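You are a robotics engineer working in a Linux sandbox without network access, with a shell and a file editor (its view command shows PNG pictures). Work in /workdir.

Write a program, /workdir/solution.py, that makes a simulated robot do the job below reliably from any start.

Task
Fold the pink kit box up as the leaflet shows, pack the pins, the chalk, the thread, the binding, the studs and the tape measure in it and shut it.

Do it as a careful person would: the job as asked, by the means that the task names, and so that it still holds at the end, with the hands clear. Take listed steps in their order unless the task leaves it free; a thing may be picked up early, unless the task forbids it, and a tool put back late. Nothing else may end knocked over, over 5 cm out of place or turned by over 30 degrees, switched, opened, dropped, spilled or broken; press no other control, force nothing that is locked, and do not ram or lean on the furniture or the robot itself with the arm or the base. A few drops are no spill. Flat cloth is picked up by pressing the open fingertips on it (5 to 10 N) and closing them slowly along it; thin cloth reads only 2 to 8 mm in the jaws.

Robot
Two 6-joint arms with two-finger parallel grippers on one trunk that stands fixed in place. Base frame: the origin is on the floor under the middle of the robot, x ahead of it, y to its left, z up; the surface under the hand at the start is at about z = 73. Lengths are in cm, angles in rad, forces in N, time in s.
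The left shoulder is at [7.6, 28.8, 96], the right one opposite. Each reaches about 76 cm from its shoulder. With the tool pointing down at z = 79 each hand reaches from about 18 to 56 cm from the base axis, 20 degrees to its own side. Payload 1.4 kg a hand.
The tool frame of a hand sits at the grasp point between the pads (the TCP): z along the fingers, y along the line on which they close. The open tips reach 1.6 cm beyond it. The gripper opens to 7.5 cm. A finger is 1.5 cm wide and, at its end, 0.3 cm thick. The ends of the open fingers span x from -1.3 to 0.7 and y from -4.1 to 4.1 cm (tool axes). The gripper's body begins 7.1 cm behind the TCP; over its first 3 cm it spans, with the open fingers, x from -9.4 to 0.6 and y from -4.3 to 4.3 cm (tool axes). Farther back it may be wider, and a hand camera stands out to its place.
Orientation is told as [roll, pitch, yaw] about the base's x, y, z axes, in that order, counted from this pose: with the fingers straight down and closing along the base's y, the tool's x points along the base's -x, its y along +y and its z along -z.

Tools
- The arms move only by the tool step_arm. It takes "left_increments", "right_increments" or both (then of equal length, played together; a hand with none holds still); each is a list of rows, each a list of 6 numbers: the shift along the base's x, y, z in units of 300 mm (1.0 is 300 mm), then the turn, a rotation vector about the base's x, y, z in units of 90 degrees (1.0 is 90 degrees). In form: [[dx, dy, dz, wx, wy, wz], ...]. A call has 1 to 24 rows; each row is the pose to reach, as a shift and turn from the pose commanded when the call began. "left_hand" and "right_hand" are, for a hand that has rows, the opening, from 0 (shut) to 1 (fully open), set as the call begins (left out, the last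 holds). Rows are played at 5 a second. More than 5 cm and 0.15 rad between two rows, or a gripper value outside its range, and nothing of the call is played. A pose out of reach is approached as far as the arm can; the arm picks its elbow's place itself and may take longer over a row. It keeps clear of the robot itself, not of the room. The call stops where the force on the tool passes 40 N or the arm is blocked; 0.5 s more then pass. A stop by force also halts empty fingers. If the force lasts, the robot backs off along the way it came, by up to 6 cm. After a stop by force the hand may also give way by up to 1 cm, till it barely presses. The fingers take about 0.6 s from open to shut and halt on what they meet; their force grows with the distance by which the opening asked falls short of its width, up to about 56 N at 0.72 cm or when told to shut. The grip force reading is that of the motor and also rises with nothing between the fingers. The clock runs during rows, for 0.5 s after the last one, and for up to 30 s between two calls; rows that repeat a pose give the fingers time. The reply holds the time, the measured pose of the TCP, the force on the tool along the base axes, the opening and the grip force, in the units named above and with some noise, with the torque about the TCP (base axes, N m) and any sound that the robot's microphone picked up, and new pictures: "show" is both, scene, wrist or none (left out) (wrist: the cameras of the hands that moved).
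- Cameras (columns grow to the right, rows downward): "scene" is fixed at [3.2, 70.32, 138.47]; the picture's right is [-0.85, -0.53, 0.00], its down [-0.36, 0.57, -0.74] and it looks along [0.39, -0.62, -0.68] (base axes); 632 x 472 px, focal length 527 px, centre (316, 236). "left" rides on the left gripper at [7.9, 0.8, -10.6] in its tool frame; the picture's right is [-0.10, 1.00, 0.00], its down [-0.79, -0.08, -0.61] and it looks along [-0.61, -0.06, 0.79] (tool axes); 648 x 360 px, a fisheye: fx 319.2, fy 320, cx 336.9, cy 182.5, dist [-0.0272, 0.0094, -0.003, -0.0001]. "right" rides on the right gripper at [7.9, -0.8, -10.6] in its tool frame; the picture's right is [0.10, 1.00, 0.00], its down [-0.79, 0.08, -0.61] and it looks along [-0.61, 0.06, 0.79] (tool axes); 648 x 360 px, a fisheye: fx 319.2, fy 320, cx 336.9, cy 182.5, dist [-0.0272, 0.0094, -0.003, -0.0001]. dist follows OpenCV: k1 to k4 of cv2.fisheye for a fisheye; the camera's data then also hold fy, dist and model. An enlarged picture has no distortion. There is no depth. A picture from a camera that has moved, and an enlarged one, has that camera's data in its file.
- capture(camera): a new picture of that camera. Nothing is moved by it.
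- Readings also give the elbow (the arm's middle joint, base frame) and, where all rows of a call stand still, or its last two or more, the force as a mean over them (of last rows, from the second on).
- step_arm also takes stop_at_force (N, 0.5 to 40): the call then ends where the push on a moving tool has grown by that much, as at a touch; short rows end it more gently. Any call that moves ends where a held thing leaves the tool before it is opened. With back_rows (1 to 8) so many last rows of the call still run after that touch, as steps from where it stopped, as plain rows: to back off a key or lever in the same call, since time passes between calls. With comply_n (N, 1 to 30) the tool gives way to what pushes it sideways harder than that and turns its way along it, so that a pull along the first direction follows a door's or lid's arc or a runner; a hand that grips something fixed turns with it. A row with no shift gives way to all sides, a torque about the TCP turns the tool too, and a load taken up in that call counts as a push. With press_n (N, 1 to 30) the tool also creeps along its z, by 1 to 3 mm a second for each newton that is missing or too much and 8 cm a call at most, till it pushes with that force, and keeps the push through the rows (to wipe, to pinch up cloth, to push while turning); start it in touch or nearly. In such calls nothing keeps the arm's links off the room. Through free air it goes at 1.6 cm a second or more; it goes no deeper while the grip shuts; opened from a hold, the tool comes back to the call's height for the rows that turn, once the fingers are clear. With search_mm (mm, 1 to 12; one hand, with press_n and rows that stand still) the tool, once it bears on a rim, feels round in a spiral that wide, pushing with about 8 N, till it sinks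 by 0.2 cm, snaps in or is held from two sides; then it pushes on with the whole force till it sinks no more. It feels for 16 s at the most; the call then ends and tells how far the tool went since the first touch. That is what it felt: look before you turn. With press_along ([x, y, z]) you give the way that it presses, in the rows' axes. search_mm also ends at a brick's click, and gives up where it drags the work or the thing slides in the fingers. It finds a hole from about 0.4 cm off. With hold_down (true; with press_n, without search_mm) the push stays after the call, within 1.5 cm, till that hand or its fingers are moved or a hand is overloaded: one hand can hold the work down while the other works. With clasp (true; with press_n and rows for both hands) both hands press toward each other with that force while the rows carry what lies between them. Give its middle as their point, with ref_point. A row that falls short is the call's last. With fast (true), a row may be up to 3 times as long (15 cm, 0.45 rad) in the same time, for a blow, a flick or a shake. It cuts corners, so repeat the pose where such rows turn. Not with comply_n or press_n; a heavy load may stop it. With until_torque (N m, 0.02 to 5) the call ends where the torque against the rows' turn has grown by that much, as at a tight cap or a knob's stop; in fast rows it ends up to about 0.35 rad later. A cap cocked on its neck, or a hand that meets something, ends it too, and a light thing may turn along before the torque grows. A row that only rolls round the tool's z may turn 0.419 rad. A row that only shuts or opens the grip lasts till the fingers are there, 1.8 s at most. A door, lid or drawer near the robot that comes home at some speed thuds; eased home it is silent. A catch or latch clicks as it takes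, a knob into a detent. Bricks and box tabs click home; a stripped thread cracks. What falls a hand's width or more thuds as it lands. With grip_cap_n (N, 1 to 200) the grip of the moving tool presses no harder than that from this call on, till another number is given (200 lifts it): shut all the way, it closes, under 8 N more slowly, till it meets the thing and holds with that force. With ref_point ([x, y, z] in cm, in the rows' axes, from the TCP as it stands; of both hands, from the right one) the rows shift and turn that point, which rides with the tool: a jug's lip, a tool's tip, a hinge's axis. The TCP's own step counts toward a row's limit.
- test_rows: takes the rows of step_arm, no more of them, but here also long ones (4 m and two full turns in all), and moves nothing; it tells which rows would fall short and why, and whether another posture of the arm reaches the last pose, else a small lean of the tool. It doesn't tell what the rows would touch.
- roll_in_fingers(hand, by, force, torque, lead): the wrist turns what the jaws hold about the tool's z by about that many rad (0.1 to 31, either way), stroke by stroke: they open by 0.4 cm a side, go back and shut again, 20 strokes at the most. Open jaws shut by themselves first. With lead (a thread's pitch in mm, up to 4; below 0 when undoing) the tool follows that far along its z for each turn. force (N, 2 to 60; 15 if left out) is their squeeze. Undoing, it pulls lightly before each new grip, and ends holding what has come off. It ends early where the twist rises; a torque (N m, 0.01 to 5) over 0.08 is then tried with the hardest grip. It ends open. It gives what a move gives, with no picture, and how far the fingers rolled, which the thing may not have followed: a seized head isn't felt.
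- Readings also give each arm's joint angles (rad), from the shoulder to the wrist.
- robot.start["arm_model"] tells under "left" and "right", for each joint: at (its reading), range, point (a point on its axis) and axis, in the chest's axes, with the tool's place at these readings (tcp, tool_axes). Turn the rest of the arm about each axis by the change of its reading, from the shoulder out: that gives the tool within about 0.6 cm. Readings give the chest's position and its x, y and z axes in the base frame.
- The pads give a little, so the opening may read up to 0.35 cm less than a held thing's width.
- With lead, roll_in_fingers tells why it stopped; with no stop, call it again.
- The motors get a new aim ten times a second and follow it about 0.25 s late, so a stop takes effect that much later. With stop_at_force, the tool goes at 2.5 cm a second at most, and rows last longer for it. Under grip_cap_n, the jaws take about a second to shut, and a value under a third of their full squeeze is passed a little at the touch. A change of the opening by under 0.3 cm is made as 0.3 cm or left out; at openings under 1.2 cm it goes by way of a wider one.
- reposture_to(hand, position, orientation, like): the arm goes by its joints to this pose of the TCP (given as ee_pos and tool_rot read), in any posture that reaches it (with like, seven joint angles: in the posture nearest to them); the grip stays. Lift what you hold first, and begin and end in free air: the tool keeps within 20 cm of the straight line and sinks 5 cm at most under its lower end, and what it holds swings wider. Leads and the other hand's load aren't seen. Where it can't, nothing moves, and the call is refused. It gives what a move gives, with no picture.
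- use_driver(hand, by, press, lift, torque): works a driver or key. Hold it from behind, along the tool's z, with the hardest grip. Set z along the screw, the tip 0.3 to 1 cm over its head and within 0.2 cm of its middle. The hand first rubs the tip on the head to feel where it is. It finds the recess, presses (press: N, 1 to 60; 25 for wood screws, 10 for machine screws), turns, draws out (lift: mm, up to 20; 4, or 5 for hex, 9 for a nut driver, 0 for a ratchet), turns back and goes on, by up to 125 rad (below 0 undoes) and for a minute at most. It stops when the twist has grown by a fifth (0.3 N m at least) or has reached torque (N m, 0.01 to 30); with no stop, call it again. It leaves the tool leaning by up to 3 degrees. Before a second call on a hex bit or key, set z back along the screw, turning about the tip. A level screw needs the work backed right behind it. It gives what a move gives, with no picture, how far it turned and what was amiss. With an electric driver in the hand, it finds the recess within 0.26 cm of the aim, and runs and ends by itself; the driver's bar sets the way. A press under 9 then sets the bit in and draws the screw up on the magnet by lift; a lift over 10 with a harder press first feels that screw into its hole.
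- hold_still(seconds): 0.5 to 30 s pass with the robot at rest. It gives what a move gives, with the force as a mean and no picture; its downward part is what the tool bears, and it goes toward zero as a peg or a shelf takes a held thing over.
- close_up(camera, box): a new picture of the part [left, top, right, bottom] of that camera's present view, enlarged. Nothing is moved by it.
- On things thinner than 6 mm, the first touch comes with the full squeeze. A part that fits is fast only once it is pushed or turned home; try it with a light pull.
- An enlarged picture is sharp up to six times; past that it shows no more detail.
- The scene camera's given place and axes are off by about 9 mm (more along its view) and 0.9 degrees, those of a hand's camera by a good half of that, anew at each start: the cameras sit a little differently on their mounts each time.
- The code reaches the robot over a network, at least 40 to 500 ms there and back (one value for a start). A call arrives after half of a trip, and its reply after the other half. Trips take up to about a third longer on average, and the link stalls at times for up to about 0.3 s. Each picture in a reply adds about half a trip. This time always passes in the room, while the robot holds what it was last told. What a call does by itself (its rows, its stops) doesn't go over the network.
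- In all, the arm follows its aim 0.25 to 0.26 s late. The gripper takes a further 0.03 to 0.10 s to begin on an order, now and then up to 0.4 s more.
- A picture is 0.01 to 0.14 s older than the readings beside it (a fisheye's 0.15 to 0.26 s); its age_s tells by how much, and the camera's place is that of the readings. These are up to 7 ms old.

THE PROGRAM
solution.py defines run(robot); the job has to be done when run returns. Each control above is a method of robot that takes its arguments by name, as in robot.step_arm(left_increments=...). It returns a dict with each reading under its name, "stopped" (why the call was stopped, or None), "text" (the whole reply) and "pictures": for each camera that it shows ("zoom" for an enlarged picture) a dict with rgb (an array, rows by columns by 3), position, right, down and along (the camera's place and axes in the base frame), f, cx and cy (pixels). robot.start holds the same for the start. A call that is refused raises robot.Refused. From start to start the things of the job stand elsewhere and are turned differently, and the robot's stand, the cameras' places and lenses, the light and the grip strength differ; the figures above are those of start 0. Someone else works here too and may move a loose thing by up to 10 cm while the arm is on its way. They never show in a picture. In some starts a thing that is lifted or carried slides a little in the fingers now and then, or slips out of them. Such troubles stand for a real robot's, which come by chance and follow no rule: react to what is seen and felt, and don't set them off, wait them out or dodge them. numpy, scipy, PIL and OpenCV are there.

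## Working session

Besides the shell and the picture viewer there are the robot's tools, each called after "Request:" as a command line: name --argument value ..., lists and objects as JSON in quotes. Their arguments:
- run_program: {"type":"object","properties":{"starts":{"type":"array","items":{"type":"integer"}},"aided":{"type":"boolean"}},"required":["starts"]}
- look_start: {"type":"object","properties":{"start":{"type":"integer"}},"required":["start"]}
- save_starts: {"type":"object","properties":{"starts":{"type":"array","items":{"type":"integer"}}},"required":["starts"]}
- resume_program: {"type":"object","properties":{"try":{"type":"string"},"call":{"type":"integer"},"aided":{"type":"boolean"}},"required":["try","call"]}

Start 0 reads:
time: 0.0
left_ee_pos: [32.62, 7.28, 94.38]
left_tool_rot: [-0.011, -0.006, -0.003]
left_wrist_force: [-0.3, -0.4, 0.5]
left_moment: [0.01, -0.01, 0.03]
left_grip_width: 7.5
left_grasp_force: 0.0
left_joint angles: [0.63, 0.433, 0.0, 1.44, 1.26, 1.566, 0.627]
left_elbow: [16.6, 22.3, 119.99]
right_ee_pos: [30.14, -25.47, 96.73]
right_tool_rot: [0.004, -0.002, 0.0]
right_wrist_force: [0.2, -0.5, -0.4]
right_moment: [-0.04, 0.02, -0.01]
right_grip_width: 7.5
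right_grasp_force: 0.1
right_joint angles: [0.155, 0.063, 0.0, 1.812, 1.265, 1.567, 0.155]
right_elbow: [9.6, -29.39, 122.28]
chest position: [0.0, -0.01, 96.0]
chest axes: [[1.0, 0.0, 0.0], [0.0, 1.0, 0.0], [0.0, 0.0, 1.0]]
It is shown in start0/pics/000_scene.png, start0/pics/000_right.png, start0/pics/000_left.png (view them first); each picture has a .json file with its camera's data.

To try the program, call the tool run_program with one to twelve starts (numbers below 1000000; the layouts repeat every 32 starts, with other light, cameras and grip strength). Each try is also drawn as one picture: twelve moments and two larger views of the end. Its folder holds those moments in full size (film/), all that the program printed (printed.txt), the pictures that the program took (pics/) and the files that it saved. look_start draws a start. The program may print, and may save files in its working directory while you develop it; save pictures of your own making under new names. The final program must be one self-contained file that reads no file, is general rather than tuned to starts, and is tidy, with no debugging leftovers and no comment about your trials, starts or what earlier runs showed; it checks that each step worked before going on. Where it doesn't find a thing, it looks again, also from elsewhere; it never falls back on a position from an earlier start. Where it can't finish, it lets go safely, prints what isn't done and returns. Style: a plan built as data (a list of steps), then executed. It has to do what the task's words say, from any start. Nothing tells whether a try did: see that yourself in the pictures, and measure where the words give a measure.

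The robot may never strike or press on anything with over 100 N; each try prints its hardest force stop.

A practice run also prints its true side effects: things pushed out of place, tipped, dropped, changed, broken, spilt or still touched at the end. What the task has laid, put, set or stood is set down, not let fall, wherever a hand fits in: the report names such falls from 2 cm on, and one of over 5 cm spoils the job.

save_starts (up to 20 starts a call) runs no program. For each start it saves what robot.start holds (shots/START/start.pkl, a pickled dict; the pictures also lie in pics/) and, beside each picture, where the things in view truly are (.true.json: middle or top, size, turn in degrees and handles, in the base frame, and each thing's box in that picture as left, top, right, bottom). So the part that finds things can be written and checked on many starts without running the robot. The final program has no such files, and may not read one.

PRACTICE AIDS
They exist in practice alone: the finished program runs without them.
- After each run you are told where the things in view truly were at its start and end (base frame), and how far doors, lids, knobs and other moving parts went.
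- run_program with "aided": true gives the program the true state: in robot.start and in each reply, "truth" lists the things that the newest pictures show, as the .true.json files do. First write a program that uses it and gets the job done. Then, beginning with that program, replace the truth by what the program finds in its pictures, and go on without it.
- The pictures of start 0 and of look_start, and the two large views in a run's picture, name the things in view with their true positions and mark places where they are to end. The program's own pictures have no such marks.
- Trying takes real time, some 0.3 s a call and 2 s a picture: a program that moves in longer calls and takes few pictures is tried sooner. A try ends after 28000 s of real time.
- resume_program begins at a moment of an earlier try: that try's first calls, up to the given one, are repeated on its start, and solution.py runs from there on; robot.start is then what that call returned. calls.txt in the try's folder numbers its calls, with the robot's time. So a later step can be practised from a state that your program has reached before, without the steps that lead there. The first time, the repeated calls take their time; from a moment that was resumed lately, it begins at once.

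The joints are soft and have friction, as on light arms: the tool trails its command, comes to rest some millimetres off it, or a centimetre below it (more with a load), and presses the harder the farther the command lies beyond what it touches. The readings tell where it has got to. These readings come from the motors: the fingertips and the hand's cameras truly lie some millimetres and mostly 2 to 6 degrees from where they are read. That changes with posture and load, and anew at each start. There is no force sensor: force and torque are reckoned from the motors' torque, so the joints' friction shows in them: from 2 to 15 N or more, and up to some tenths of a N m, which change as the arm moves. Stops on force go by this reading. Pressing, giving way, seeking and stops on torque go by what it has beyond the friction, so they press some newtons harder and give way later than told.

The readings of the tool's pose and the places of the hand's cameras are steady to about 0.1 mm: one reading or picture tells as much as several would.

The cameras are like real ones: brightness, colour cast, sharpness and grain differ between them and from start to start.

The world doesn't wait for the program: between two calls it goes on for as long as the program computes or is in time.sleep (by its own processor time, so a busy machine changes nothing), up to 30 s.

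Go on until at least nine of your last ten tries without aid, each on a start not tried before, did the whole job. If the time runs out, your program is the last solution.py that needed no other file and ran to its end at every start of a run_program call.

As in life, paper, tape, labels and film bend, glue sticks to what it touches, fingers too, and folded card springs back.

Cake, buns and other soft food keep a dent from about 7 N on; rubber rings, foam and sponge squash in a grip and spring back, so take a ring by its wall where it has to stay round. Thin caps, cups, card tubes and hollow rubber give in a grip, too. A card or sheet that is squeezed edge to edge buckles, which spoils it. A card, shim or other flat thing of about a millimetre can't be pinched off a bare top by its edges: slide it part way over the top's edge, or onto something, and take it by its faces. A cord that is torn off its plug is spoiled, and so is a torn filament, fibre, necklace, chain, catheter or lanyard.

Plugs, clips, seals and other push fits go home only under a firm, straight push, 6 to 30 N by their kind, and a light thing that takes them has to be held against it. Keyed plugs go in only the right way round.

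```bash
cd /workdir; ls -laR . | head -50; cat start0/pics/*.json; nproc; free -g
```

```text
.:
total 16
drwxr-xr-x  4 agent agent 4096 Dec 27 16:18 .
drwxr-xr-x 22 root  root  4096 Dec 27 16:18 ..
drwxr-xr-x  2 agent agent 4096 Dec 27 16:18 pics
drwxr-xr-x  3 agent agent 4096 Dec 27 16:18 start0

./pics:
total 8
drwxr-xr-x 2 agent agent 4096 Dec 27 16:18 .
drwxr-xr-x 4 agent agent 4096 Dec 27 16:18 ..

./start0:
total 12
drwxr-xr-x 3 agent agent 4096 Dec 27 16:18 .
drwxr-xr-x 4 agent agent 4096 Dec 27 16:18 ..
drwxr-xr-x 2 agent agent 4096 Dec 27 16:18 pics

./start0/pics:
total 1048
drwxr-xr-x 2 agent agent   4096 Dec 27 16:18 .
drwxr-xr-x 3 agent agent   4096 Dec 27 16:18 ..
-rw-r--r-- 1 agent agent    273 Jan  1  1970 000_left.json
-rw-r--r-- 1 agent agent 293618 Jan  1  1970 000_left.png
-rw-r--r-- 1 agent agent    271 Jan  1  1970 000_right.json
-rw-r--r-- 1 agent agent 286834 Jan  1  1970 000_right.png
-rw-r--r-- 1 agent agent    195 Jan  1  1970 000_scene.json
-rw-r--r-- 1 agent agent 466364 Jan  1  1970 000_scene.png
{"position": [24.56, 8.2, 104.98], "right": [0.1003, 0.9949, -0.0075], "down": [0.7838, -0.0743, 0.6166], "along": [0.6129, -0.0677, -0.7873], "f": 319.2, "cx": 336.9, "cy": 182.5, "fy": 320.0, "dist": [-0.0272, 0.0094, -0.003, -0.0001], "model": "fisheye", "age_s": 0.214}{"position": [22.1, -26.26, 107.45], "right": [-0.0982, 0.9951, 0.0047], "down": [0.7863, 0.0747, 0.6133], "along": [0.61, 0.0639, -0.7898], "f": 319.2, "cx": 336.9, "cy": 182.5, "fy": 320.0, "dist": [-0.0272, 0.0094, -0.003, -0.0001], "model": "fisheye", "age_s": 0.201}{"position": [3.2, 70.32, 138.47], "right": [-0.8472, -0.5313, 0.0], "down": [-0.3588, 0.5722, -0.7374], "along": [0.3918, -0.6247, -0.6754], "f": 527.1, "cx": 316.0, "cy": 236.0, "age_s": 0.106}2
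               total        used        free      shared  buff/cache   available
Mem:               3           0           3           0           0           3
Swap:              0           0           0
```

View /workdir/start0/pics/000_scene.png

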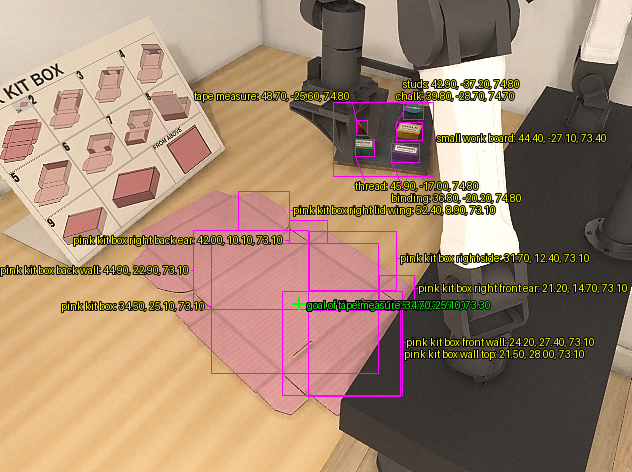

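View /workdir/start0/pics/000_right.png

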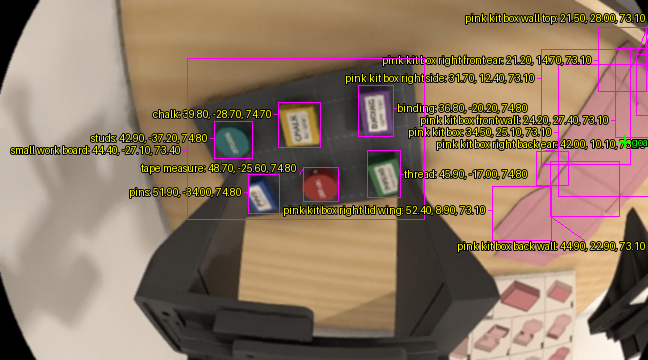

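View /workdir/start0/pics/000_left.png

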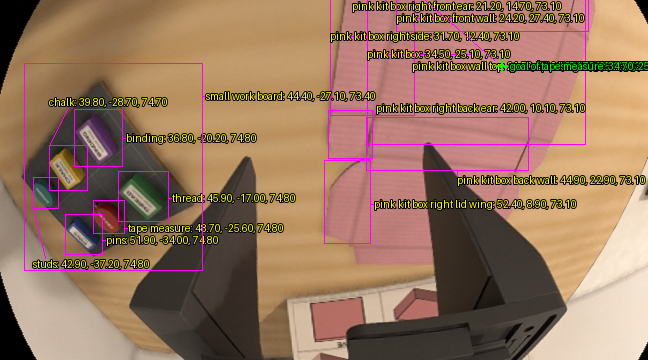

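Request:
save_starts --starts '[0,1,2,3,4,5,6,7,8,9,10,11,12,13,14,15]'

```text
shots/0: start.pkl, pics/000_scene.true.json, pics/000_right.true.json, pics/000_left.true.json
shots/1: start.pkl, pics/000_scene.true.json, pics/000_right.true.json, pics/000_left.true.json
shots/2: start.pkl, pics/000_scene.true.json, pics/000_right.true.json, pics/000_left.true.json
shots/3: start.pkl, pics/000_scene.true.json, pics/000_right.true.json, pics/000_left.true.json
shots/4: start.pkl, pics/000_scene.true.json, pics/000_right.true.json, pics/000_left.true.json
shots/5: start.pkl, pics/000_scene.true.json, pics/000_right.true.json, pics/000_left.true.json
shots/6: start.pkl, pics/000_scene.true.json, pics/000_right.true.json, pics/000_left.true.json
shots/7: start.pkl, pics/000_scene.true.json, pics/000_right.true.json, pics/000_left.true.json
shots/8: start.pkl, pics/000_scene.true.json, pics/000_right.true.json, pics/000_left.true.json
shots/9: start.pkl, pics/000_scene.true.json, pics/000_right.true.json, pics/000_left.true.json
shots/10: start.pkl, pics/000_scene.true.json, pics/000_right.true.json, pics/000_left.true.json
shots/11: start.pkl, pics/000_scene.true.json, pics/000_right.true.json, pics/000_left.true.json
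shots/12: start.pkl, pics/000_scene.true.json, pics/000_right.true.json, pics/000_left.true.json
shots/13: start.pkl, pics/000_scene.true.json, pics/000_right.true.json, pics/000_left.true.json
shots/14: start.pkl, pics/000_scene.true.json, pics/000_right.true.json, pics/000_left.true.json
shots/15: start.pkl, pics/000_scene.true.json, pics/000_right.true.json, pics/000_left.true.json
```

Request:
save_starts --starts '[16,17,18,19,20,21,22,23,24,25,26,27,28,29,30,31]'

```text
shots/16: start.pkl, pics/000_scene.true.json, pics/000_right.true.json, pics/000_left.true.json
shots/17: start.pkl, pics/000_scene.true.json, pics/000_right.true.json, pics/000_left.true.json
shots/18: start.pkl, pics/000_scene.true.json, pics/000_right.true.json, pics/000_left.true.json
shots/19: start.pkl, pics/000_scene.true.json, pics/000_right.true.json, pics/000_left.true.json
shots/20: start.pkl, pics/000_scene.true.json, pics/000_right.true.json, pics/000_left.true.json
shots/21: start.pkl, pics/000_scene.true.json, pics/000_right.true.json, pics/000_left.true.json
shots/22: start.pkl, pics/000_scene.true.json, pics/000_right.true.json, pics/000_left.true.json
shots/23: start.pkl, pics/000_scene.true.json, pics/000_right.true.json, pics/000_left.true.json
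shots/24: start.pkl, pics/000_scene.true.json, pics/000_right.true.json, pics/000_left.true.json
shots/25: start.pkl, pics/000_scene.true.json, pics/000_right.true.json, pics/000_left.true.json
shots/26: start.pkl, pics/000_scene.true.json, pics/000_right.true.json, pics/000_left.true.json
shots/27: start.pkl, pics/000_scene.true.json, pics/000_right.true.json, pics/000_left.true.json
shots/28: start.pkl, pics/000_scene.true.json, pics/000_right.true.json, pics/000_left.true.json
shots/29: start.pkl, pics/000_scene.true.json, pics/000_right.true.json, pics/000_left.true.json
shots/30: start.pkl, pics/000_scene.true.json, pics/000_right.true.json, pics/000_left.true.json
shots/31: start.pkl, pics/000_scene.true.json, pics/000_right.true.json, pics/000_left.true.json
```

```bash
cd /workdir; ls -R shots/0; cat shots/0/pics/000_scene.true.json; echo; python3 -c "
import pickle
s=pickle.load(open('shots/0/start.pkl','rb'))
for k,v in s.items():
    if k=='pictures':
        for c,p in v.items(): print(c,{a:(b.shape if a=='rgb' else b) for a,b in p.items()})
    else: print(k,repr(v))
"; python3 --version; pip list 2>/dev/null
```

```text
shots/0:
pics
start.pkl

shots/0/pics:
000_left.json
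000_left.png
000_left.true.json
000_right.json
000_right.png
000_right.true.json
000_scene.json
000_scene.png
000_scene.true.json
{"time_s": 0.0, "things": [{"name": "pink kit box", "centre": [34.5, 25.1, 73.1], "size": [21.3, 16.3, 0.3], "yaw": -103.0, "tilt": 0, "foot_top_z": [73.0, 73.3], "box": [211, 243, 378, 373]}, {"name": "pins", "centre": [51.9, -34.0, 74.8], "size": [5.4, 3.6, 1.8], "yaw": -156.0, "tilt": 0, "foot_top_z": [73.9, 75.7]}, {"name": "pink kit box inside", "top": [34.7, 25.1, 73.3], "size": [18.6, 12.6], "yaw": -103.0}, {"name": "chalk", "centre": [39.8, -28.7, 74.7], "size": [5.0, 4.0, 1.7], "yaw": -166.0, "tilt": 0, "foot_top_z": [73.9, 75.6], "box": [396, 122, 422, 140]}, {"name": "thread", "centre": [45.9, -17.0, 74.8], "size": [5.6, 3.8, 1.9], "yaw": -152.0, "tilt": 0, "foot_top_z": [73.9, 75.8], "box": [355, 139, 374, 156]}, {"name": "binding", "centre": [36.8, -20.2, 74.8], "size": [5.4, 3.4, 1.8], "yaw": -163.0, "tilt": 0, "foot_top_z": [73.9, 75.7], "box": [391, 143, 419, 162]}, {"name": "studs", "centre": [42.9, -37.2, 74.8], "size": [4.5, 4.5, 1.8], "yaw": -160.0, "tilt": 0, "foot_top_z": [73.9, 75.7], "box": [403, 103, 423, 119]}, {"name": "tape measure", "centre": [48.7, -25.6, 74.8], "size": [5.2, 4.8, 1.8], "yaw": -160.0, "tilt": 0, "foot_top_z": [73.9, 75.7], "box": [356, 120, 367, 135]}, {"name": "pink kit box right side", "centre": [31.7, 12.4, 73.1], "moves": "turns", "axis": [-0.98, 0.22, 0.0], "pivot": [32.2, 14.8, 73.1], "now": 0.0, "shut_open": [90.0, 0.0], "box": [309, 231, 396, 290]}, {"name": "pink kit box right back ear", "centre": [42.0, 10.1, 73.1], "handles": [[44.1, 10.1, 73.1]], "moves": "turns", "axis": [-0.22, -0.98, 0.0], "pivot": [39.3, 10.6, 73.1], "now": 0.0, "shut_open": [90.0, 0.0], "box": [289, 220, 327, 243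]}, {"name": "pink kit box right front ear", "centre": [21.2, 14.7, 73.1], "handles": [[19.1, 15.6, 73.1]], "moves": "turns", "axis": [0.22, 0.98, 0.0], "pivot": [24.1, 14.0, 73.1], "now": -0.0, "shut_open": [90.0, 0.0], "box": [379, 275, 414, 306]}, {"name": "small work board", "centre": [44.4, -27.1, 73.4], "size": [20.0, 28.0, 0.9], "yaw": -160.0, "tilt": 0, "foot_top_z": [73.0, 73.9], "box": [333, 102, 433, 176]}, {"name": "pink kit box back wall", "centre": [44.9, 22.9, 73.1], "moves": "turns", "axis": [-0.22, -0.98, 0.0], "pivot": [42.5, 23.4, 73.1], "now": -0.0, "shut_open": [90.0, 0.0], "box": [193, 230, 308, 309]}, {"name": "pink kit box right lid wing", "centre": [52.4, 8.9, 73.1], "handles": [[53.2, 7.3, 73.1]], "moves": "turns", "axis": [-0.98, 0.22, 0.0], "pivot": [52.5, 10.7, 73.1], "now": 0.0, "shut_open": [90.0, 0.0], "box": [238, 191, 289, 230]}, {"name": "pink kit box front wall", "centre": [24.2, 27.4, 73.1], "moves": "turns", "axis": [0.22, 0.98, 0.0], "pivot": [26.6, 26.9, 73.1], "now": -0.0, "shut_open": [90.0, 0.0], "box": [282, 291, 402, 395]}, {"name": "pink kit box wall top", "centre": [21.5, 28.0, 73.1], "moves": "turns", "axis": [0.22, 0.98, 0.0], "pivot": [21.9, 28.0, 73.1], "now": -0.0, "shut_open": [90.0, 0.0], "box": [308, 310, 400, 396]}]}
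stopped None
text 'time: 0.0\nleft_ee_pos: [32.62, 7.28, 94.38]\nleft_tool_rot: [-0.011, -0.006, -0.003]\nleft_wrist_force: [-0.3, -0.4, 0.5]\nleft_moment: [0.01, -0.01, 0.03]\nleft_grip_width: 7.5\nleft_grasp_force: 0.0\nleft_joint angles: [0.63, 0.433, 0.0, 1.44, 1.26, 1.566, 0.627]\nleft_elbow: [16.6, 22.3, 119.99]\nright_ee_pos: [30.14, -25.47, 96.73]\nright_tool_rot: [0.004, -0.002, 0.0]\nright_wrist_force: [0.2, -0.5, -0.4]\nright_moment: [-0.04, 0.02, -0.01]\nright_grip_width: 7.5\nright_grasp_force: 0.1\nright_joint angles: [0.155, 0.063, 0.0, 1.812, 1.265, 1.567, 0.155]\nright_elbow: [9.6, -29.39, 122.28]\nchest position: [0.0, -0.01, 96.0]\nchest axes: [[1.0, 0.0, 0.0], [0.0, 1.0, 0.0], [0.0, 0.0, 1.0]]'
time 0.0
left_ee_pos [32.62, 7.28, 94.38]
left_tool_rot [-0.011, -0.006, -0.003]
left_wrist_force [-0.3, -0.4, 0.5]
left_moment [0.01, -0.01, 0.03]
left_grip_width 7.5
left_grasp_force 0.0
left_joint angles [0.63, 0.433, 0.0, 1.44, 1.26, 1.566, 0.627]
left_elbow [16.6, 22.3, 119.99]
right_ee_pos [30.14, -25.47, 96.73]
right_tool_rot [0.004, -0.002, 0.0]
right_wrist_force [0.2, -0.5, -0.4]
right_moment [-0.04, 0.02, -0.01]
right_grip_width 7.5
right_grasp_force 0.1
right_joint angles [0.155, 0.063, 0.0, 1.812, 1.265, 1.567, 0.155]
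right_elbow [9.6, -29.39, 122.28]
chest position [0.0, -0.01, 96.0]
chest axes [[1.0, 0.0, 0.0], [0.0, 1.0, 0.0], [0.0, 0.0, 1.0]]
scene {'position': array([  3.2 ,  70.32, 138.47]), 'right': array([-0.8472, -0.5313,  0.    ]), 'down': array([-0.3588,  0.5722, -0.7374]), 'along': array([ 0.3918, -0.6247, -0.6754]), 'f': 527.1, 'cx': 316.0, 'cy': 236.0, 'age_s': 0.106, 'rgb': (472, 632, 3)}
right {'position': array([ 22.1 , -26.26, 107.45]), 'right': array([-0.0982,  0.9951,  0.0047]), 'down': array([0.7863, 0.0747, 0.6133]), 'along': array([ 0.61  ,  0.0639, -0.7898]), 'f': 319.2, 'cx': 336.9, 'cy': 182.5, 'fy': 320.0, 'dist': array([-0.0272,  0.0094, -0.003 , -0.0001]), 'model': 'fisheye', 'age_s': 0.201, 'rgb': (360, 648, 3)}
left {'position': array([ 24.56,   8.2 , 104.98]), 'right': array([ 0.1003,  0.9949, -0.0075]), 'down': array([ 0.7838, -0.0743,  0.6166]), 'along': array([ 0.6129, -0.0677, -0.7873]), 'f': 319.2, 'cx': 336.9, 'cy': 182.5, 'fy': 320.0, 'dist': array([-0.0272,  0.0094, -0.003 , -0.0001]), 'model': 'fisheye', 'age_s': 0.214, 'rgb': (360, 648, 3)}
arm_model {'left': {'at': [0.63024, 0.43232, 0.0, 1.4399, 1.25995, 1.56573, 0.62745], 'range': [[-2.58309, 3.01942], [-1.53589, 2.05949], [0.0, 0.0], [0.03491, 3.05433], [-1.53589, 1.53589], [0.03491, 3.10669], [-2.05949, 2.05949]], 'point': [[6.0, 30.0, -4.09], [7.61, 28.82, 0.0], [7.61, 28.82, 0.0], [16.55, 22.3, 23.97], [36.89, 7.46, 22.43], [40.14, 5.1, 15.07], [36.97, 7.39, 11.5]], 'axis': [[0.0, 0.0, -1.0], [0.5893, 0.8079, 0.0], [0.0, 0.0, 0.0], [0.5893, 0.8079, 0.0], [0.5893, 0.8079, 0.0], [0.8079, -0.5893, 0.0095], [-0.0047, 0.0096, 0.9999]], 'slides': [False, False, False, False, False, False, False], 'tcp': [32.63, 7.28, -1.62], 'tool_axes': [[-1.0, 0.0028, -0.0048], [0.0028, 1.0, -0.0096], [0.0047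, -0.0096, -0.9999]]}, 'right': {'at': [0.15586, 0.06301, 0.0, 1.81095, 1.26589, 1.56765, 0.15499], 'range': [[-2.58309, 3.01942], [-1.53589, 2.05949], [0.0, 0.0], [0.03491, 3.05433], [-1.53589, 1.53589], [0.03491, 3.10669], [-2.05949, 2.05949]], 'point': [[6.0, -30.0, -4.09], [7.98, -29.69, 0.0], [7.98, -29.69, 0.0], [9.62, -29.43, 26.35], [34.49, -25.52, 24.76], [38.4, -24.91, 17.36], [34.5, -25.51, 13.83]], 'axis': [[0.0, 0.0, 1.0], [-0.1552, 0.9879, 0.0], [0.0, 0.0, 0.0], [-0.1552, 0.9879, 0.0], [-0.1552, 0.9879, 0.0], [-0.9879, -0.1552, -0.0016], [0.0011, 0.0033, -1.0]], 'slides': [False, False, False, False, False, False, False], 'tcp': [30.12, -25.47, 0.72], 'tool_axes': [[-1.0, -0.0009, -0.0011], [-0.0009, 1.0, 0.0033], [0.0011, 0.0033, -1.0]]}}
Python 3.13.15
```

```bash
cd /workdir; python3 -c "
import json,glob
for s in range(32):
    d={}
    for c in ['scene','left','right']:
        for t in json.load(open(f'shots/{s}/pics/000_{c}.true.json'))['things']:
            d[t['name']]=t
    b=d.get('pink kit box');w=d.get('small work board')
    print(s,b['centre'],b['size'],b['yaw'],'| board',w['centre'],w['yaw'],[n for n in d if 'pink' not in n and n not in ['pins','chalk','thread','binding','studs','tape measure','small work board']])
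d={}
for s in range(32):
    for c in ['scene','left','right']:
        for t in json.load(open(f'shots/{s}/pics/000_{c}.true.json'))['things']:
            d.setdefault(t['name'],[]).append(s)
for k,v in d.items(): print(k,sorted(set(v)))
"
python3 -c "
from PIL import Image
ims=[Image.open(f'shots/{s}/pics/000_scene.png') for s in range(32)]
for k in range(2):
    W=Image.new('RGB',(4*474,4*354))
    for i in range(16): W.paste(ims[k*16+i].resize((474,354)),((i%4)*474,(i//4)*354))
    W.save(f'/tmp/scenes{k}.png')
"; python3 -c "import cv2,scipy,numpy,PIL;print(cv2.__version__,scipy.__version__,numpy.__version__)"; python3 -c "import matplotlib"; python3 -c "import mujoco"
```

```text
0 [34.5, 25.1, 73.1] [21.3, 16.3, 0.3] -103.0 | board [44.4, -27.1, 73.4] -160.0 []
1 [35.0, 8.4, 73.1] [21.3, 16.3, 0.3] -21.0 | board [34.4, -28.9, 73.4] 117.0 []
4.12.0 1.16.1 2.3.5Traceback (most recent call last):
  File "<string>", line 9, in <module>
    print(s,b['centre'],b['size'],b['yaw'],'| board',w['centre'],w['yaw'],[n for n in d if 'pink' not in n and n not in ['pins','chalk','thread','binding','studs','tape measure','small work board']])
                                                     ~^^^^^^^^^^
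TypeError: 'NoneType' object is not subscriptable
Traceback (most recent call last):
  File "<string>", line 1, in <module>
    import matplotlib
ModuleNotFoundError: No module named 'matplotlib'
```

View /tmp/scenes0.png

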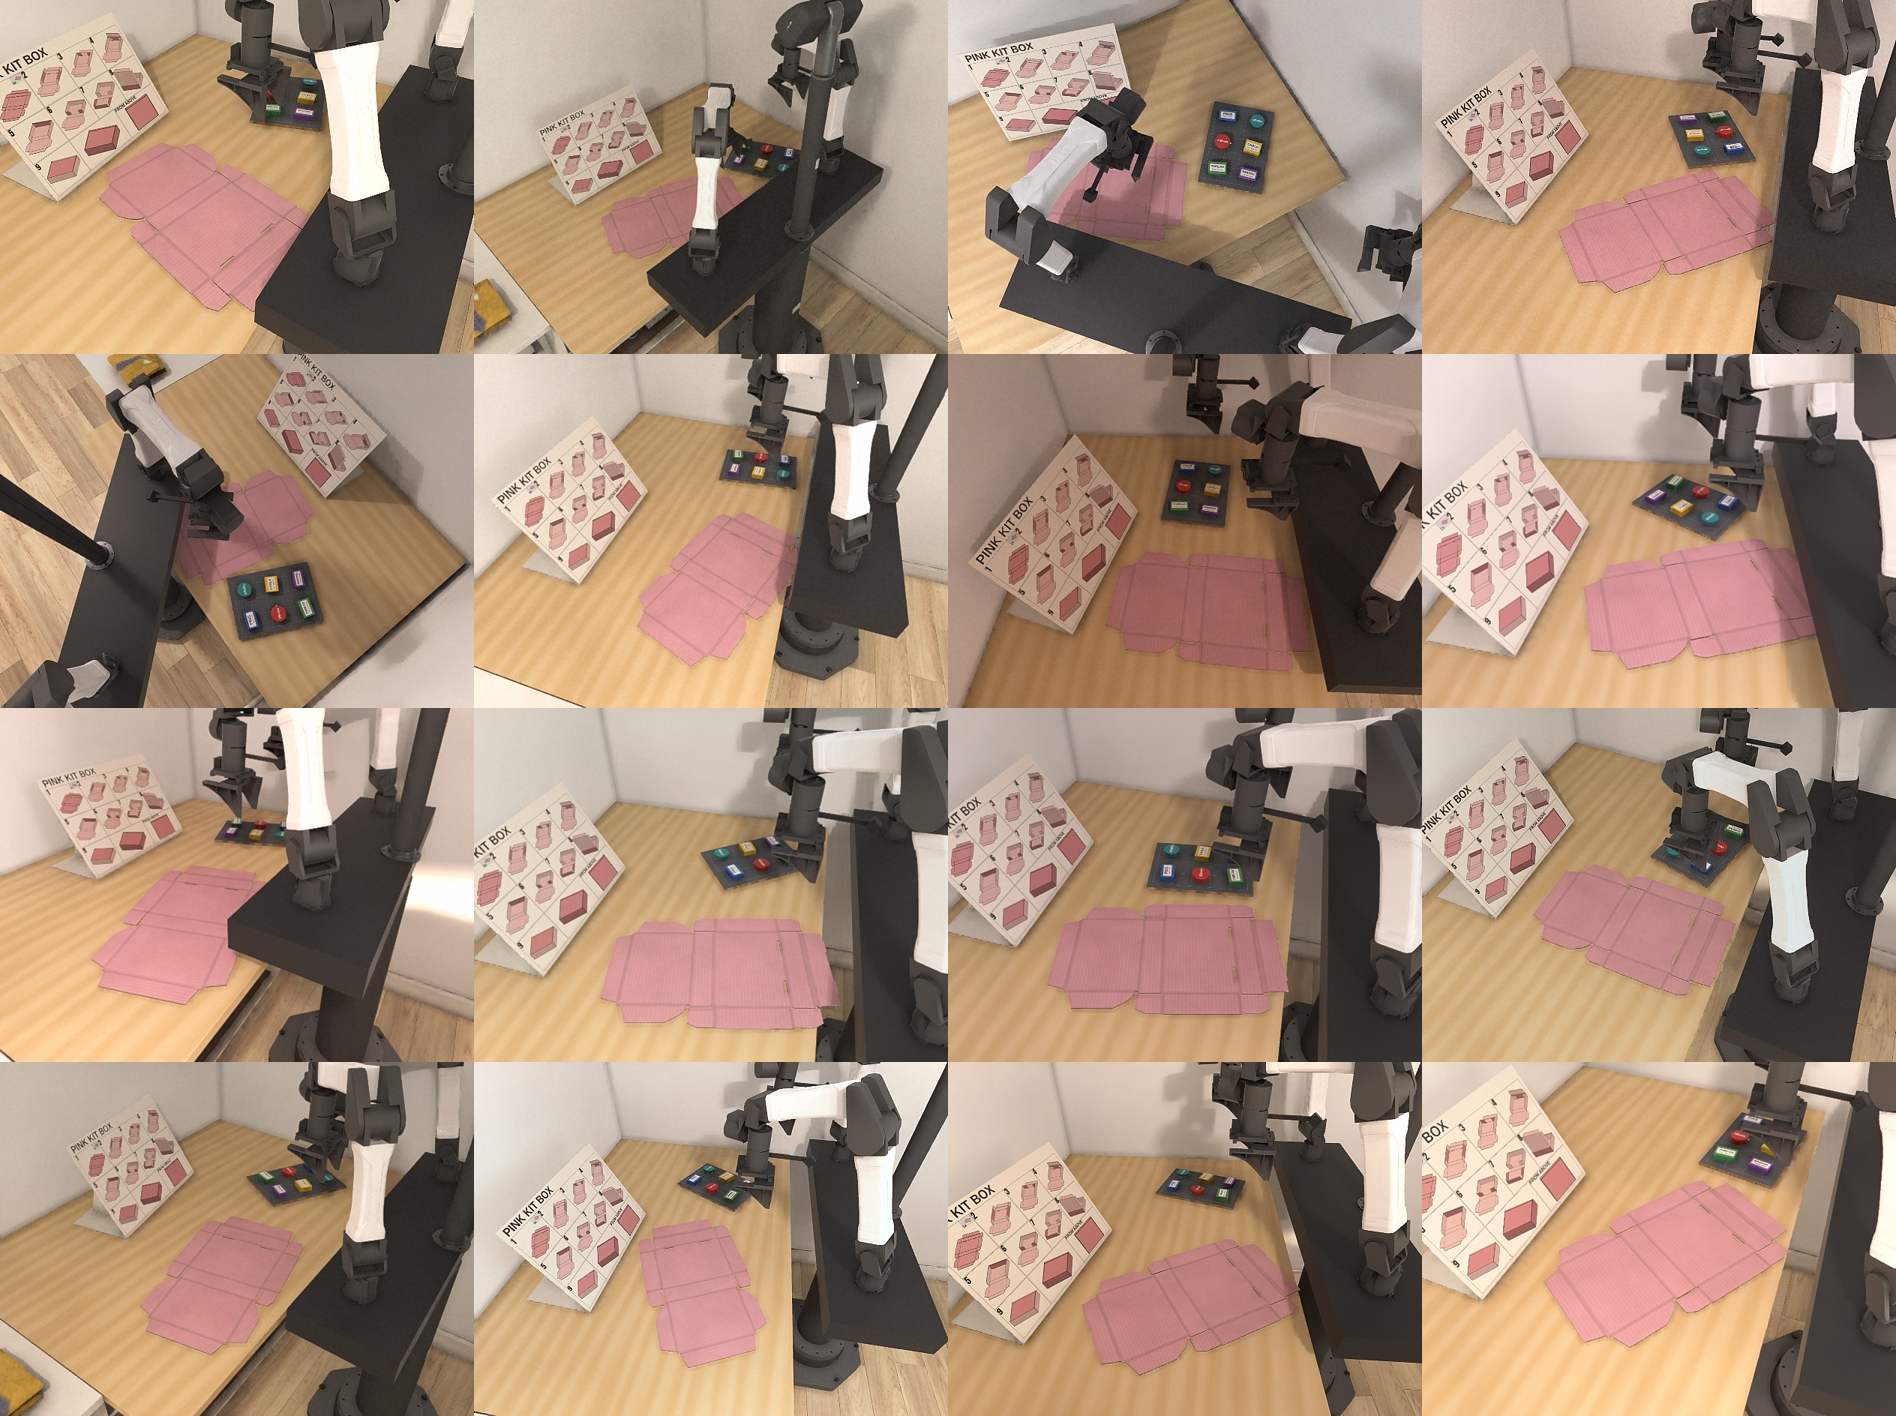

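View /tmp/scenes1.png

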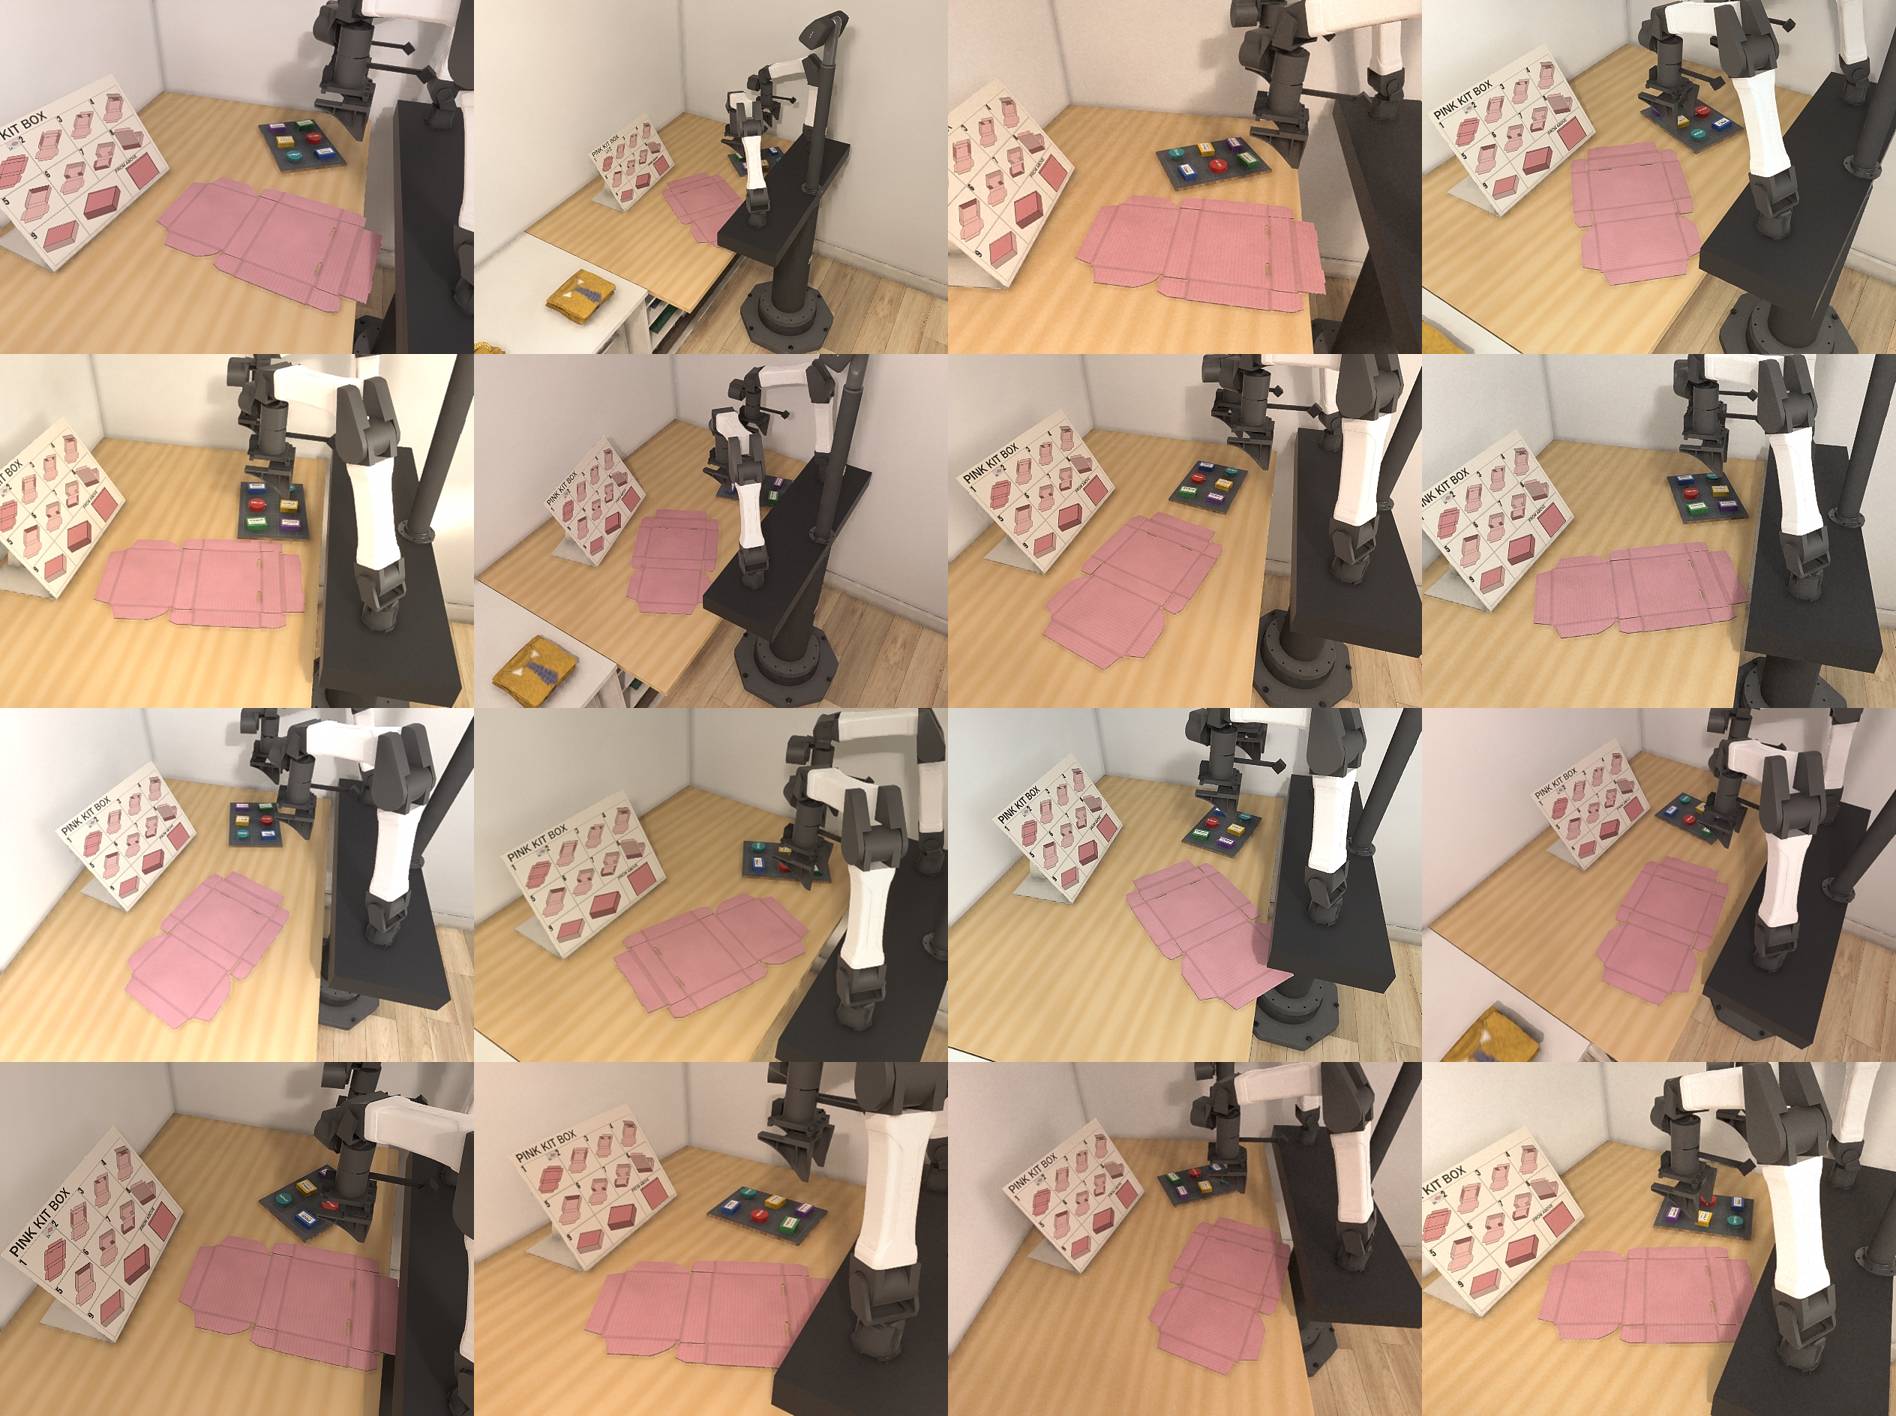

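```bash
cd /workdir; python3 -c "
import json,glob
for s in range(32):
    d={}
    for c in ['scene','left','right']:
        for t in json.load(open(f'shots/{s}/pics/000_{c}.true.json'))['things']:
            d[t['name']]=t
    b=d.get('pink kit box');w=d.get('small work board',{})
    bw=d.get('pink kit box back wall',{})
    print(s,b['centre'],b['size'],b['yaw'],'| board',w.get('centre'),w.get('yaw'),[n for n in d if 'pink' not in n and n not in ['pins','chalk','thread','binding','studs','tape measure','small work board']])
d={}
for s in range(32):
    for c in ['scene','left','right']:
        for t in json.load(open(f'shots/{s}/pics/000_{c}.true.json'))['things']:
            d.setdefault(t['name'],[]).append(s)
for k,v in d.items(): print(k,sorted(set(v)))
"; python3 -c "import mujoco; print(mujoco.__version__)"; python3 -m pip list 2>/dev/null | head -50
cat > solution.py <<'E'
from PIL import Image
def run(robot):
    for i,box in enumerate([[0,70,250,330],[0,130,90,250],[50,100,150,210],[120,80,230,200],[10,200,120,300],[70,160,180,260],[140,130,250,240],[10,240,120,330],[90,220,200,310]]):
        r=robot.close_up(camera='scene',box=box)
        Image.fromarray(r['pictures']['zoom']['rgb']).save(f'z{i}.png')
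        print(r['text'], {k:v for k,v in r['pictures']['zoom'].items() if k!='rgb'})
E
```

```text
0 [34.5, 25.1, 73.1] [21.3, 16.3, 0.3] -103.0 | board [44.4, -27.1, 73.4] -160.0 []
1 [35.0, 8.4, 73.1] [21.3, 16.3, 0.3] -21.0 | board [34.4, -28.9, 73.4] 117.0 []
2 [33.4, 25.7, 73.1] [21.3, 16.3, 0.3] 11.0 | board None None []
3 [35.7, 22.5, 73.1] [21.3, 16.3, 0.3] -50.0 | board [38.5, -13.3, 73.4] 26.0 []
4 [30.0, 17.3, 73.1] [21.3, 16.3, 0.3] -55.0 | board None None []
5 [32.2, 27.2, 73.1] [21.3, 16.3, 0.3] -19.0 | board [35.2, -19.0, 73.4] 96.0 []
6 [33.5, 21.8, 73.1] [21.3, 16.3, 0.3] -94.0 | board [43.5, -18.7, 73.4] 174.0 []
7 [29.8, 8.7, 73.1] [21.3, 16.3, 0.3] -71.0 | board [40.2, -23.4, 73.4] 58.0 []
8 [36.0, 25.1, 73.1] [21.3, 16.3, 0.3] 16.0 | board [45.3, -22.5, 73.4] 110.0 []
9 [37.7, 15.1, 73.1] [21.3, 16.3, 0.3] -76.0 | board [43.9, -25.8, 73.4] -53.0 []
10 [41.5, 18.7, 73.1] [21.3, 16.3, 0.3] -75.0 | board None None []
11 [41.1, 19.3, 73.1] [21.3, 16.3, 0.3] -90.0 | board [40.5, -15.3, 73.4] -13.0 []
12 [43.1, 24.2, 73.1] [21.3, 16.3, 0.3] 11.0 | board [50.4, -20.6, 73.4] 150.0 []
13 [52.6, 20.3, 73.1] [21.3, 16.3, 0.3] 25.0 | board None None []
14 [37.3, 20.4, 73.1] [21.3, 16.3, 0.3] -60.0 | board [42.3, -28.3, 73.4] -107.0 []
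15 [41.7, 11.1, 73.1] [21.3, 16.3, 0.3] -33.0 | board [37.3, -26.7, 73.4] 171.0 []
16 [36.9, 13.4, 73.1] [21.3, 16.3, 0.3] -98.0 | board [43.3, -28.2, 73.4] 29.0 []
17 [40.9, 13.9, 73.1] [21.3, 16.3, 0.3] 56.0 | board [31.2, -25.9, 73.4] 136.0 []
18 [42.4, 15.1, 73.1] [21.3, 16.3, 0.3] -88.0 | board [51.2, -17.3, 73.4] -61.0 []
19 [48.1, 23.5, 73.1] [21.3, 16.3, 0.3] 43.0 | board None None []
20 [39.4, 11.8, 73.1] [21.3, 16.3, 0.3] -82.0 | board [32.2, -19.4, 73.4] -172.0 []
21 [43.5, 19.1, 73.1] [21.3, 16.3, 0.3] 28.0 | board [33.6, -24.3, 73.4] -77.0 []
22 [51.9, 24.2, 73.1] [21.3, 16.3, 0.3] -15.0 | board [43.6, -15.1, 73.4] 172.0 []
23 [37.2, 20.1, 73.1] [21.3, 16.3, 0.3] -67.0 | board [34.2, -23.0, 73.4] -157.0 []
24 [45.9, 25.7, 73.1] [21.3, 16.3, 0.3] -22.0 | board [46.3, -22.6, 73.4] 13.0 []
25 [48.5, 24.7, 73.1] [21.3, 16.3, 0.3] 155.0 | board [47.3, -26.6, 73.4] -62.0 []
26 [38.6, 23.3, 73.1] [21.3, 16.3, 0.3] 47.0 | board [37.0, -17.1, 73.4] 167.0 []
27 [37.6, 18.6, 73.1] [21.3, 16.3, 0.3] 8.0 | board [50.2, -23.4, 73.4] -98.0 []
28 [32.7, 8.0, 73.1] [21.3, 16.3, 0.3] -87.0 | board [38.9, -25.2, 73.4] -36.0 []
29 [31.6, 20.5, 73.1] [21.3, 16.3, 0.3] -62.0 | board [44.8, -16.0, 73.4] -92.0 []
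30 [33.2, 21.5, 73.1] [21.3, 16.3, 0.3] -18.0 | board [44.8, -18.1, 73.4] 116.0 []
31 [34.6, 14.7, 73.1] [21.3, 16.3, 0.3] -63.0 | board None None []
pink kit box [0, 1, 2, 3, 4, 5, 6, 7, 8, 9, 10, 11, 12, 13, 14, 15, 16, 17, 18, 19, 20, 21, 22, 23, 24, 25, 26, 27, 28, 29, 30, 31]
pins [0, 1, 2, 3, 4, 5, 6, 7, 8, 9, 10, 11, 12, 13, 14, 15, 16, 17, 18, 19, 20, 21, 22, 23, 24, 25, 26, 27, 28, 29, 30, 31]
pink kit box inside [0, 1, 2, 3, 4, 5, 6, 7, 8, 9, 10, 11, 12, 13, 14, 15, 16, 17, 18, 19, 20, 21, 22, 23, 24, 25, 26, 27, 28, 29, 30, 31]
chalk [0, 1, 2, 3, 4, 5, 6, 7, 8, 9, 10, 11, 12, 13, 14, 15, 16, 17, 18, 19, 20, 21, 22, 23, 24, 25, 26, 27, 28, 29, 30, 31]
thread [0, 1, 2, 3, 4, 5, 6, 7, 8, 9, 10, 11, 12, 13, 14, 15, 16, 17, 18, 19, 20, 21, 22, 23, 24, 25, 26, 27, 28, 29, 30, 31]
binding [0, 1, 2, 3, 4, 5, 6, 7, 8, 9, 10, 11, 12, 13, 14, 15, 16, 17, 18, 19, 20, 21, 22, 23, 24, 25, 26, 27, 28, 29, 30, 31]
studs [0, 1, 2, 3, 4, 5, 6, 7, 8, 9, 10, 11, 12, 13, 14, 15, 16, 17, 18, 19, 20, 21, 22, 23, 24, 25, 26, 27, 28, 29, 30, 31]
tape measure [0, 1, 2, 3, 4, 5, 6, 7, 8, 9, 10, 11, 12, 13, 14, 15, 16, 17, 18, 19, 20, 21, 22, 23, 24, 25, 26, 27, 28, 29, 30, 31]
pink kit box right side [0, 1, 2, 3, 4, 5, 6, 7, 9, 10, 11, 14, 15, 16, 18, 20, 23, 24, 25, 28, 29, 30, 31]
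pink kit box right back ear [0, 6, 7, 9, 11, 14, 16, 23, 25, 28, 29, 31]
pink kit box right front ear [0, 1, 2, 3, 4, 5, 6, 7, 8, 9, 10, 11, 14, 15, 16, 18, 20, 22, 23, 24, 27, 28, 29, 30, 31]
small work board [0, 1, 3, 5, 6, 7, 8, 9, 11, 12, 14, 15, 16, 17, 18, 20, 21, 22, 23, 24, 25, 26, 27, 28, 29, 30]
pink kit box back wall [0, 2, 4, 6, 7, 10, 11, 12, 13, 16, 17, 19, 21, 25, 26, 28, 31]
pink kit box right lid wing [0, 25]
pink kit box front wall [0, 1, 2, 3, 4, 5, 6, 7, 8, 9, 10, 11, 12, 13, 14, 15, 16, 17, 18, 19, 20, 21, 22, 23, 24, 26, 27, 28, 29, 30, 31]
pink kit box wall top [0, 1, 2, 3, 4, 5, 6, 7, 8, 9, 10, 11, 12, 13, 14, 15, 16, 17, 18, 19, 20, 21, 22, 23, 24, 26, 27, 28, 29, 30, 31]
pink kit box inner wall [1, 2, 3, 4, 5, 6, 7, 8, 9, 10, 11, 12, 13, 14, 15, 16, 18, 19, 20, 21, 22, 23, 24, 26, 27, 28, 29, 30, 31]
pink kit box left front ear [1, 2, 3, 4, 5, 8, 9, 10, 12, 13, 14, 15, 17, 18, 19, 20, 21, 22, 23, 24, 26, 27, 29, 30]
pink kit box left side [1, 2, 3, 4, 5, 8, 10, 12, 13, 15, 17, 18, 19, 20, 21, 22, 24, 26, 27, 30, 31]
pink kit box left back ear [8, 12, 13, 17, 19, 21, 22, 26, 27]
pink kit box left lid wing [13, 17, 19, 25]
pink kit box lid flap [25]
pink kit box lid [25]
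3.10.0
```

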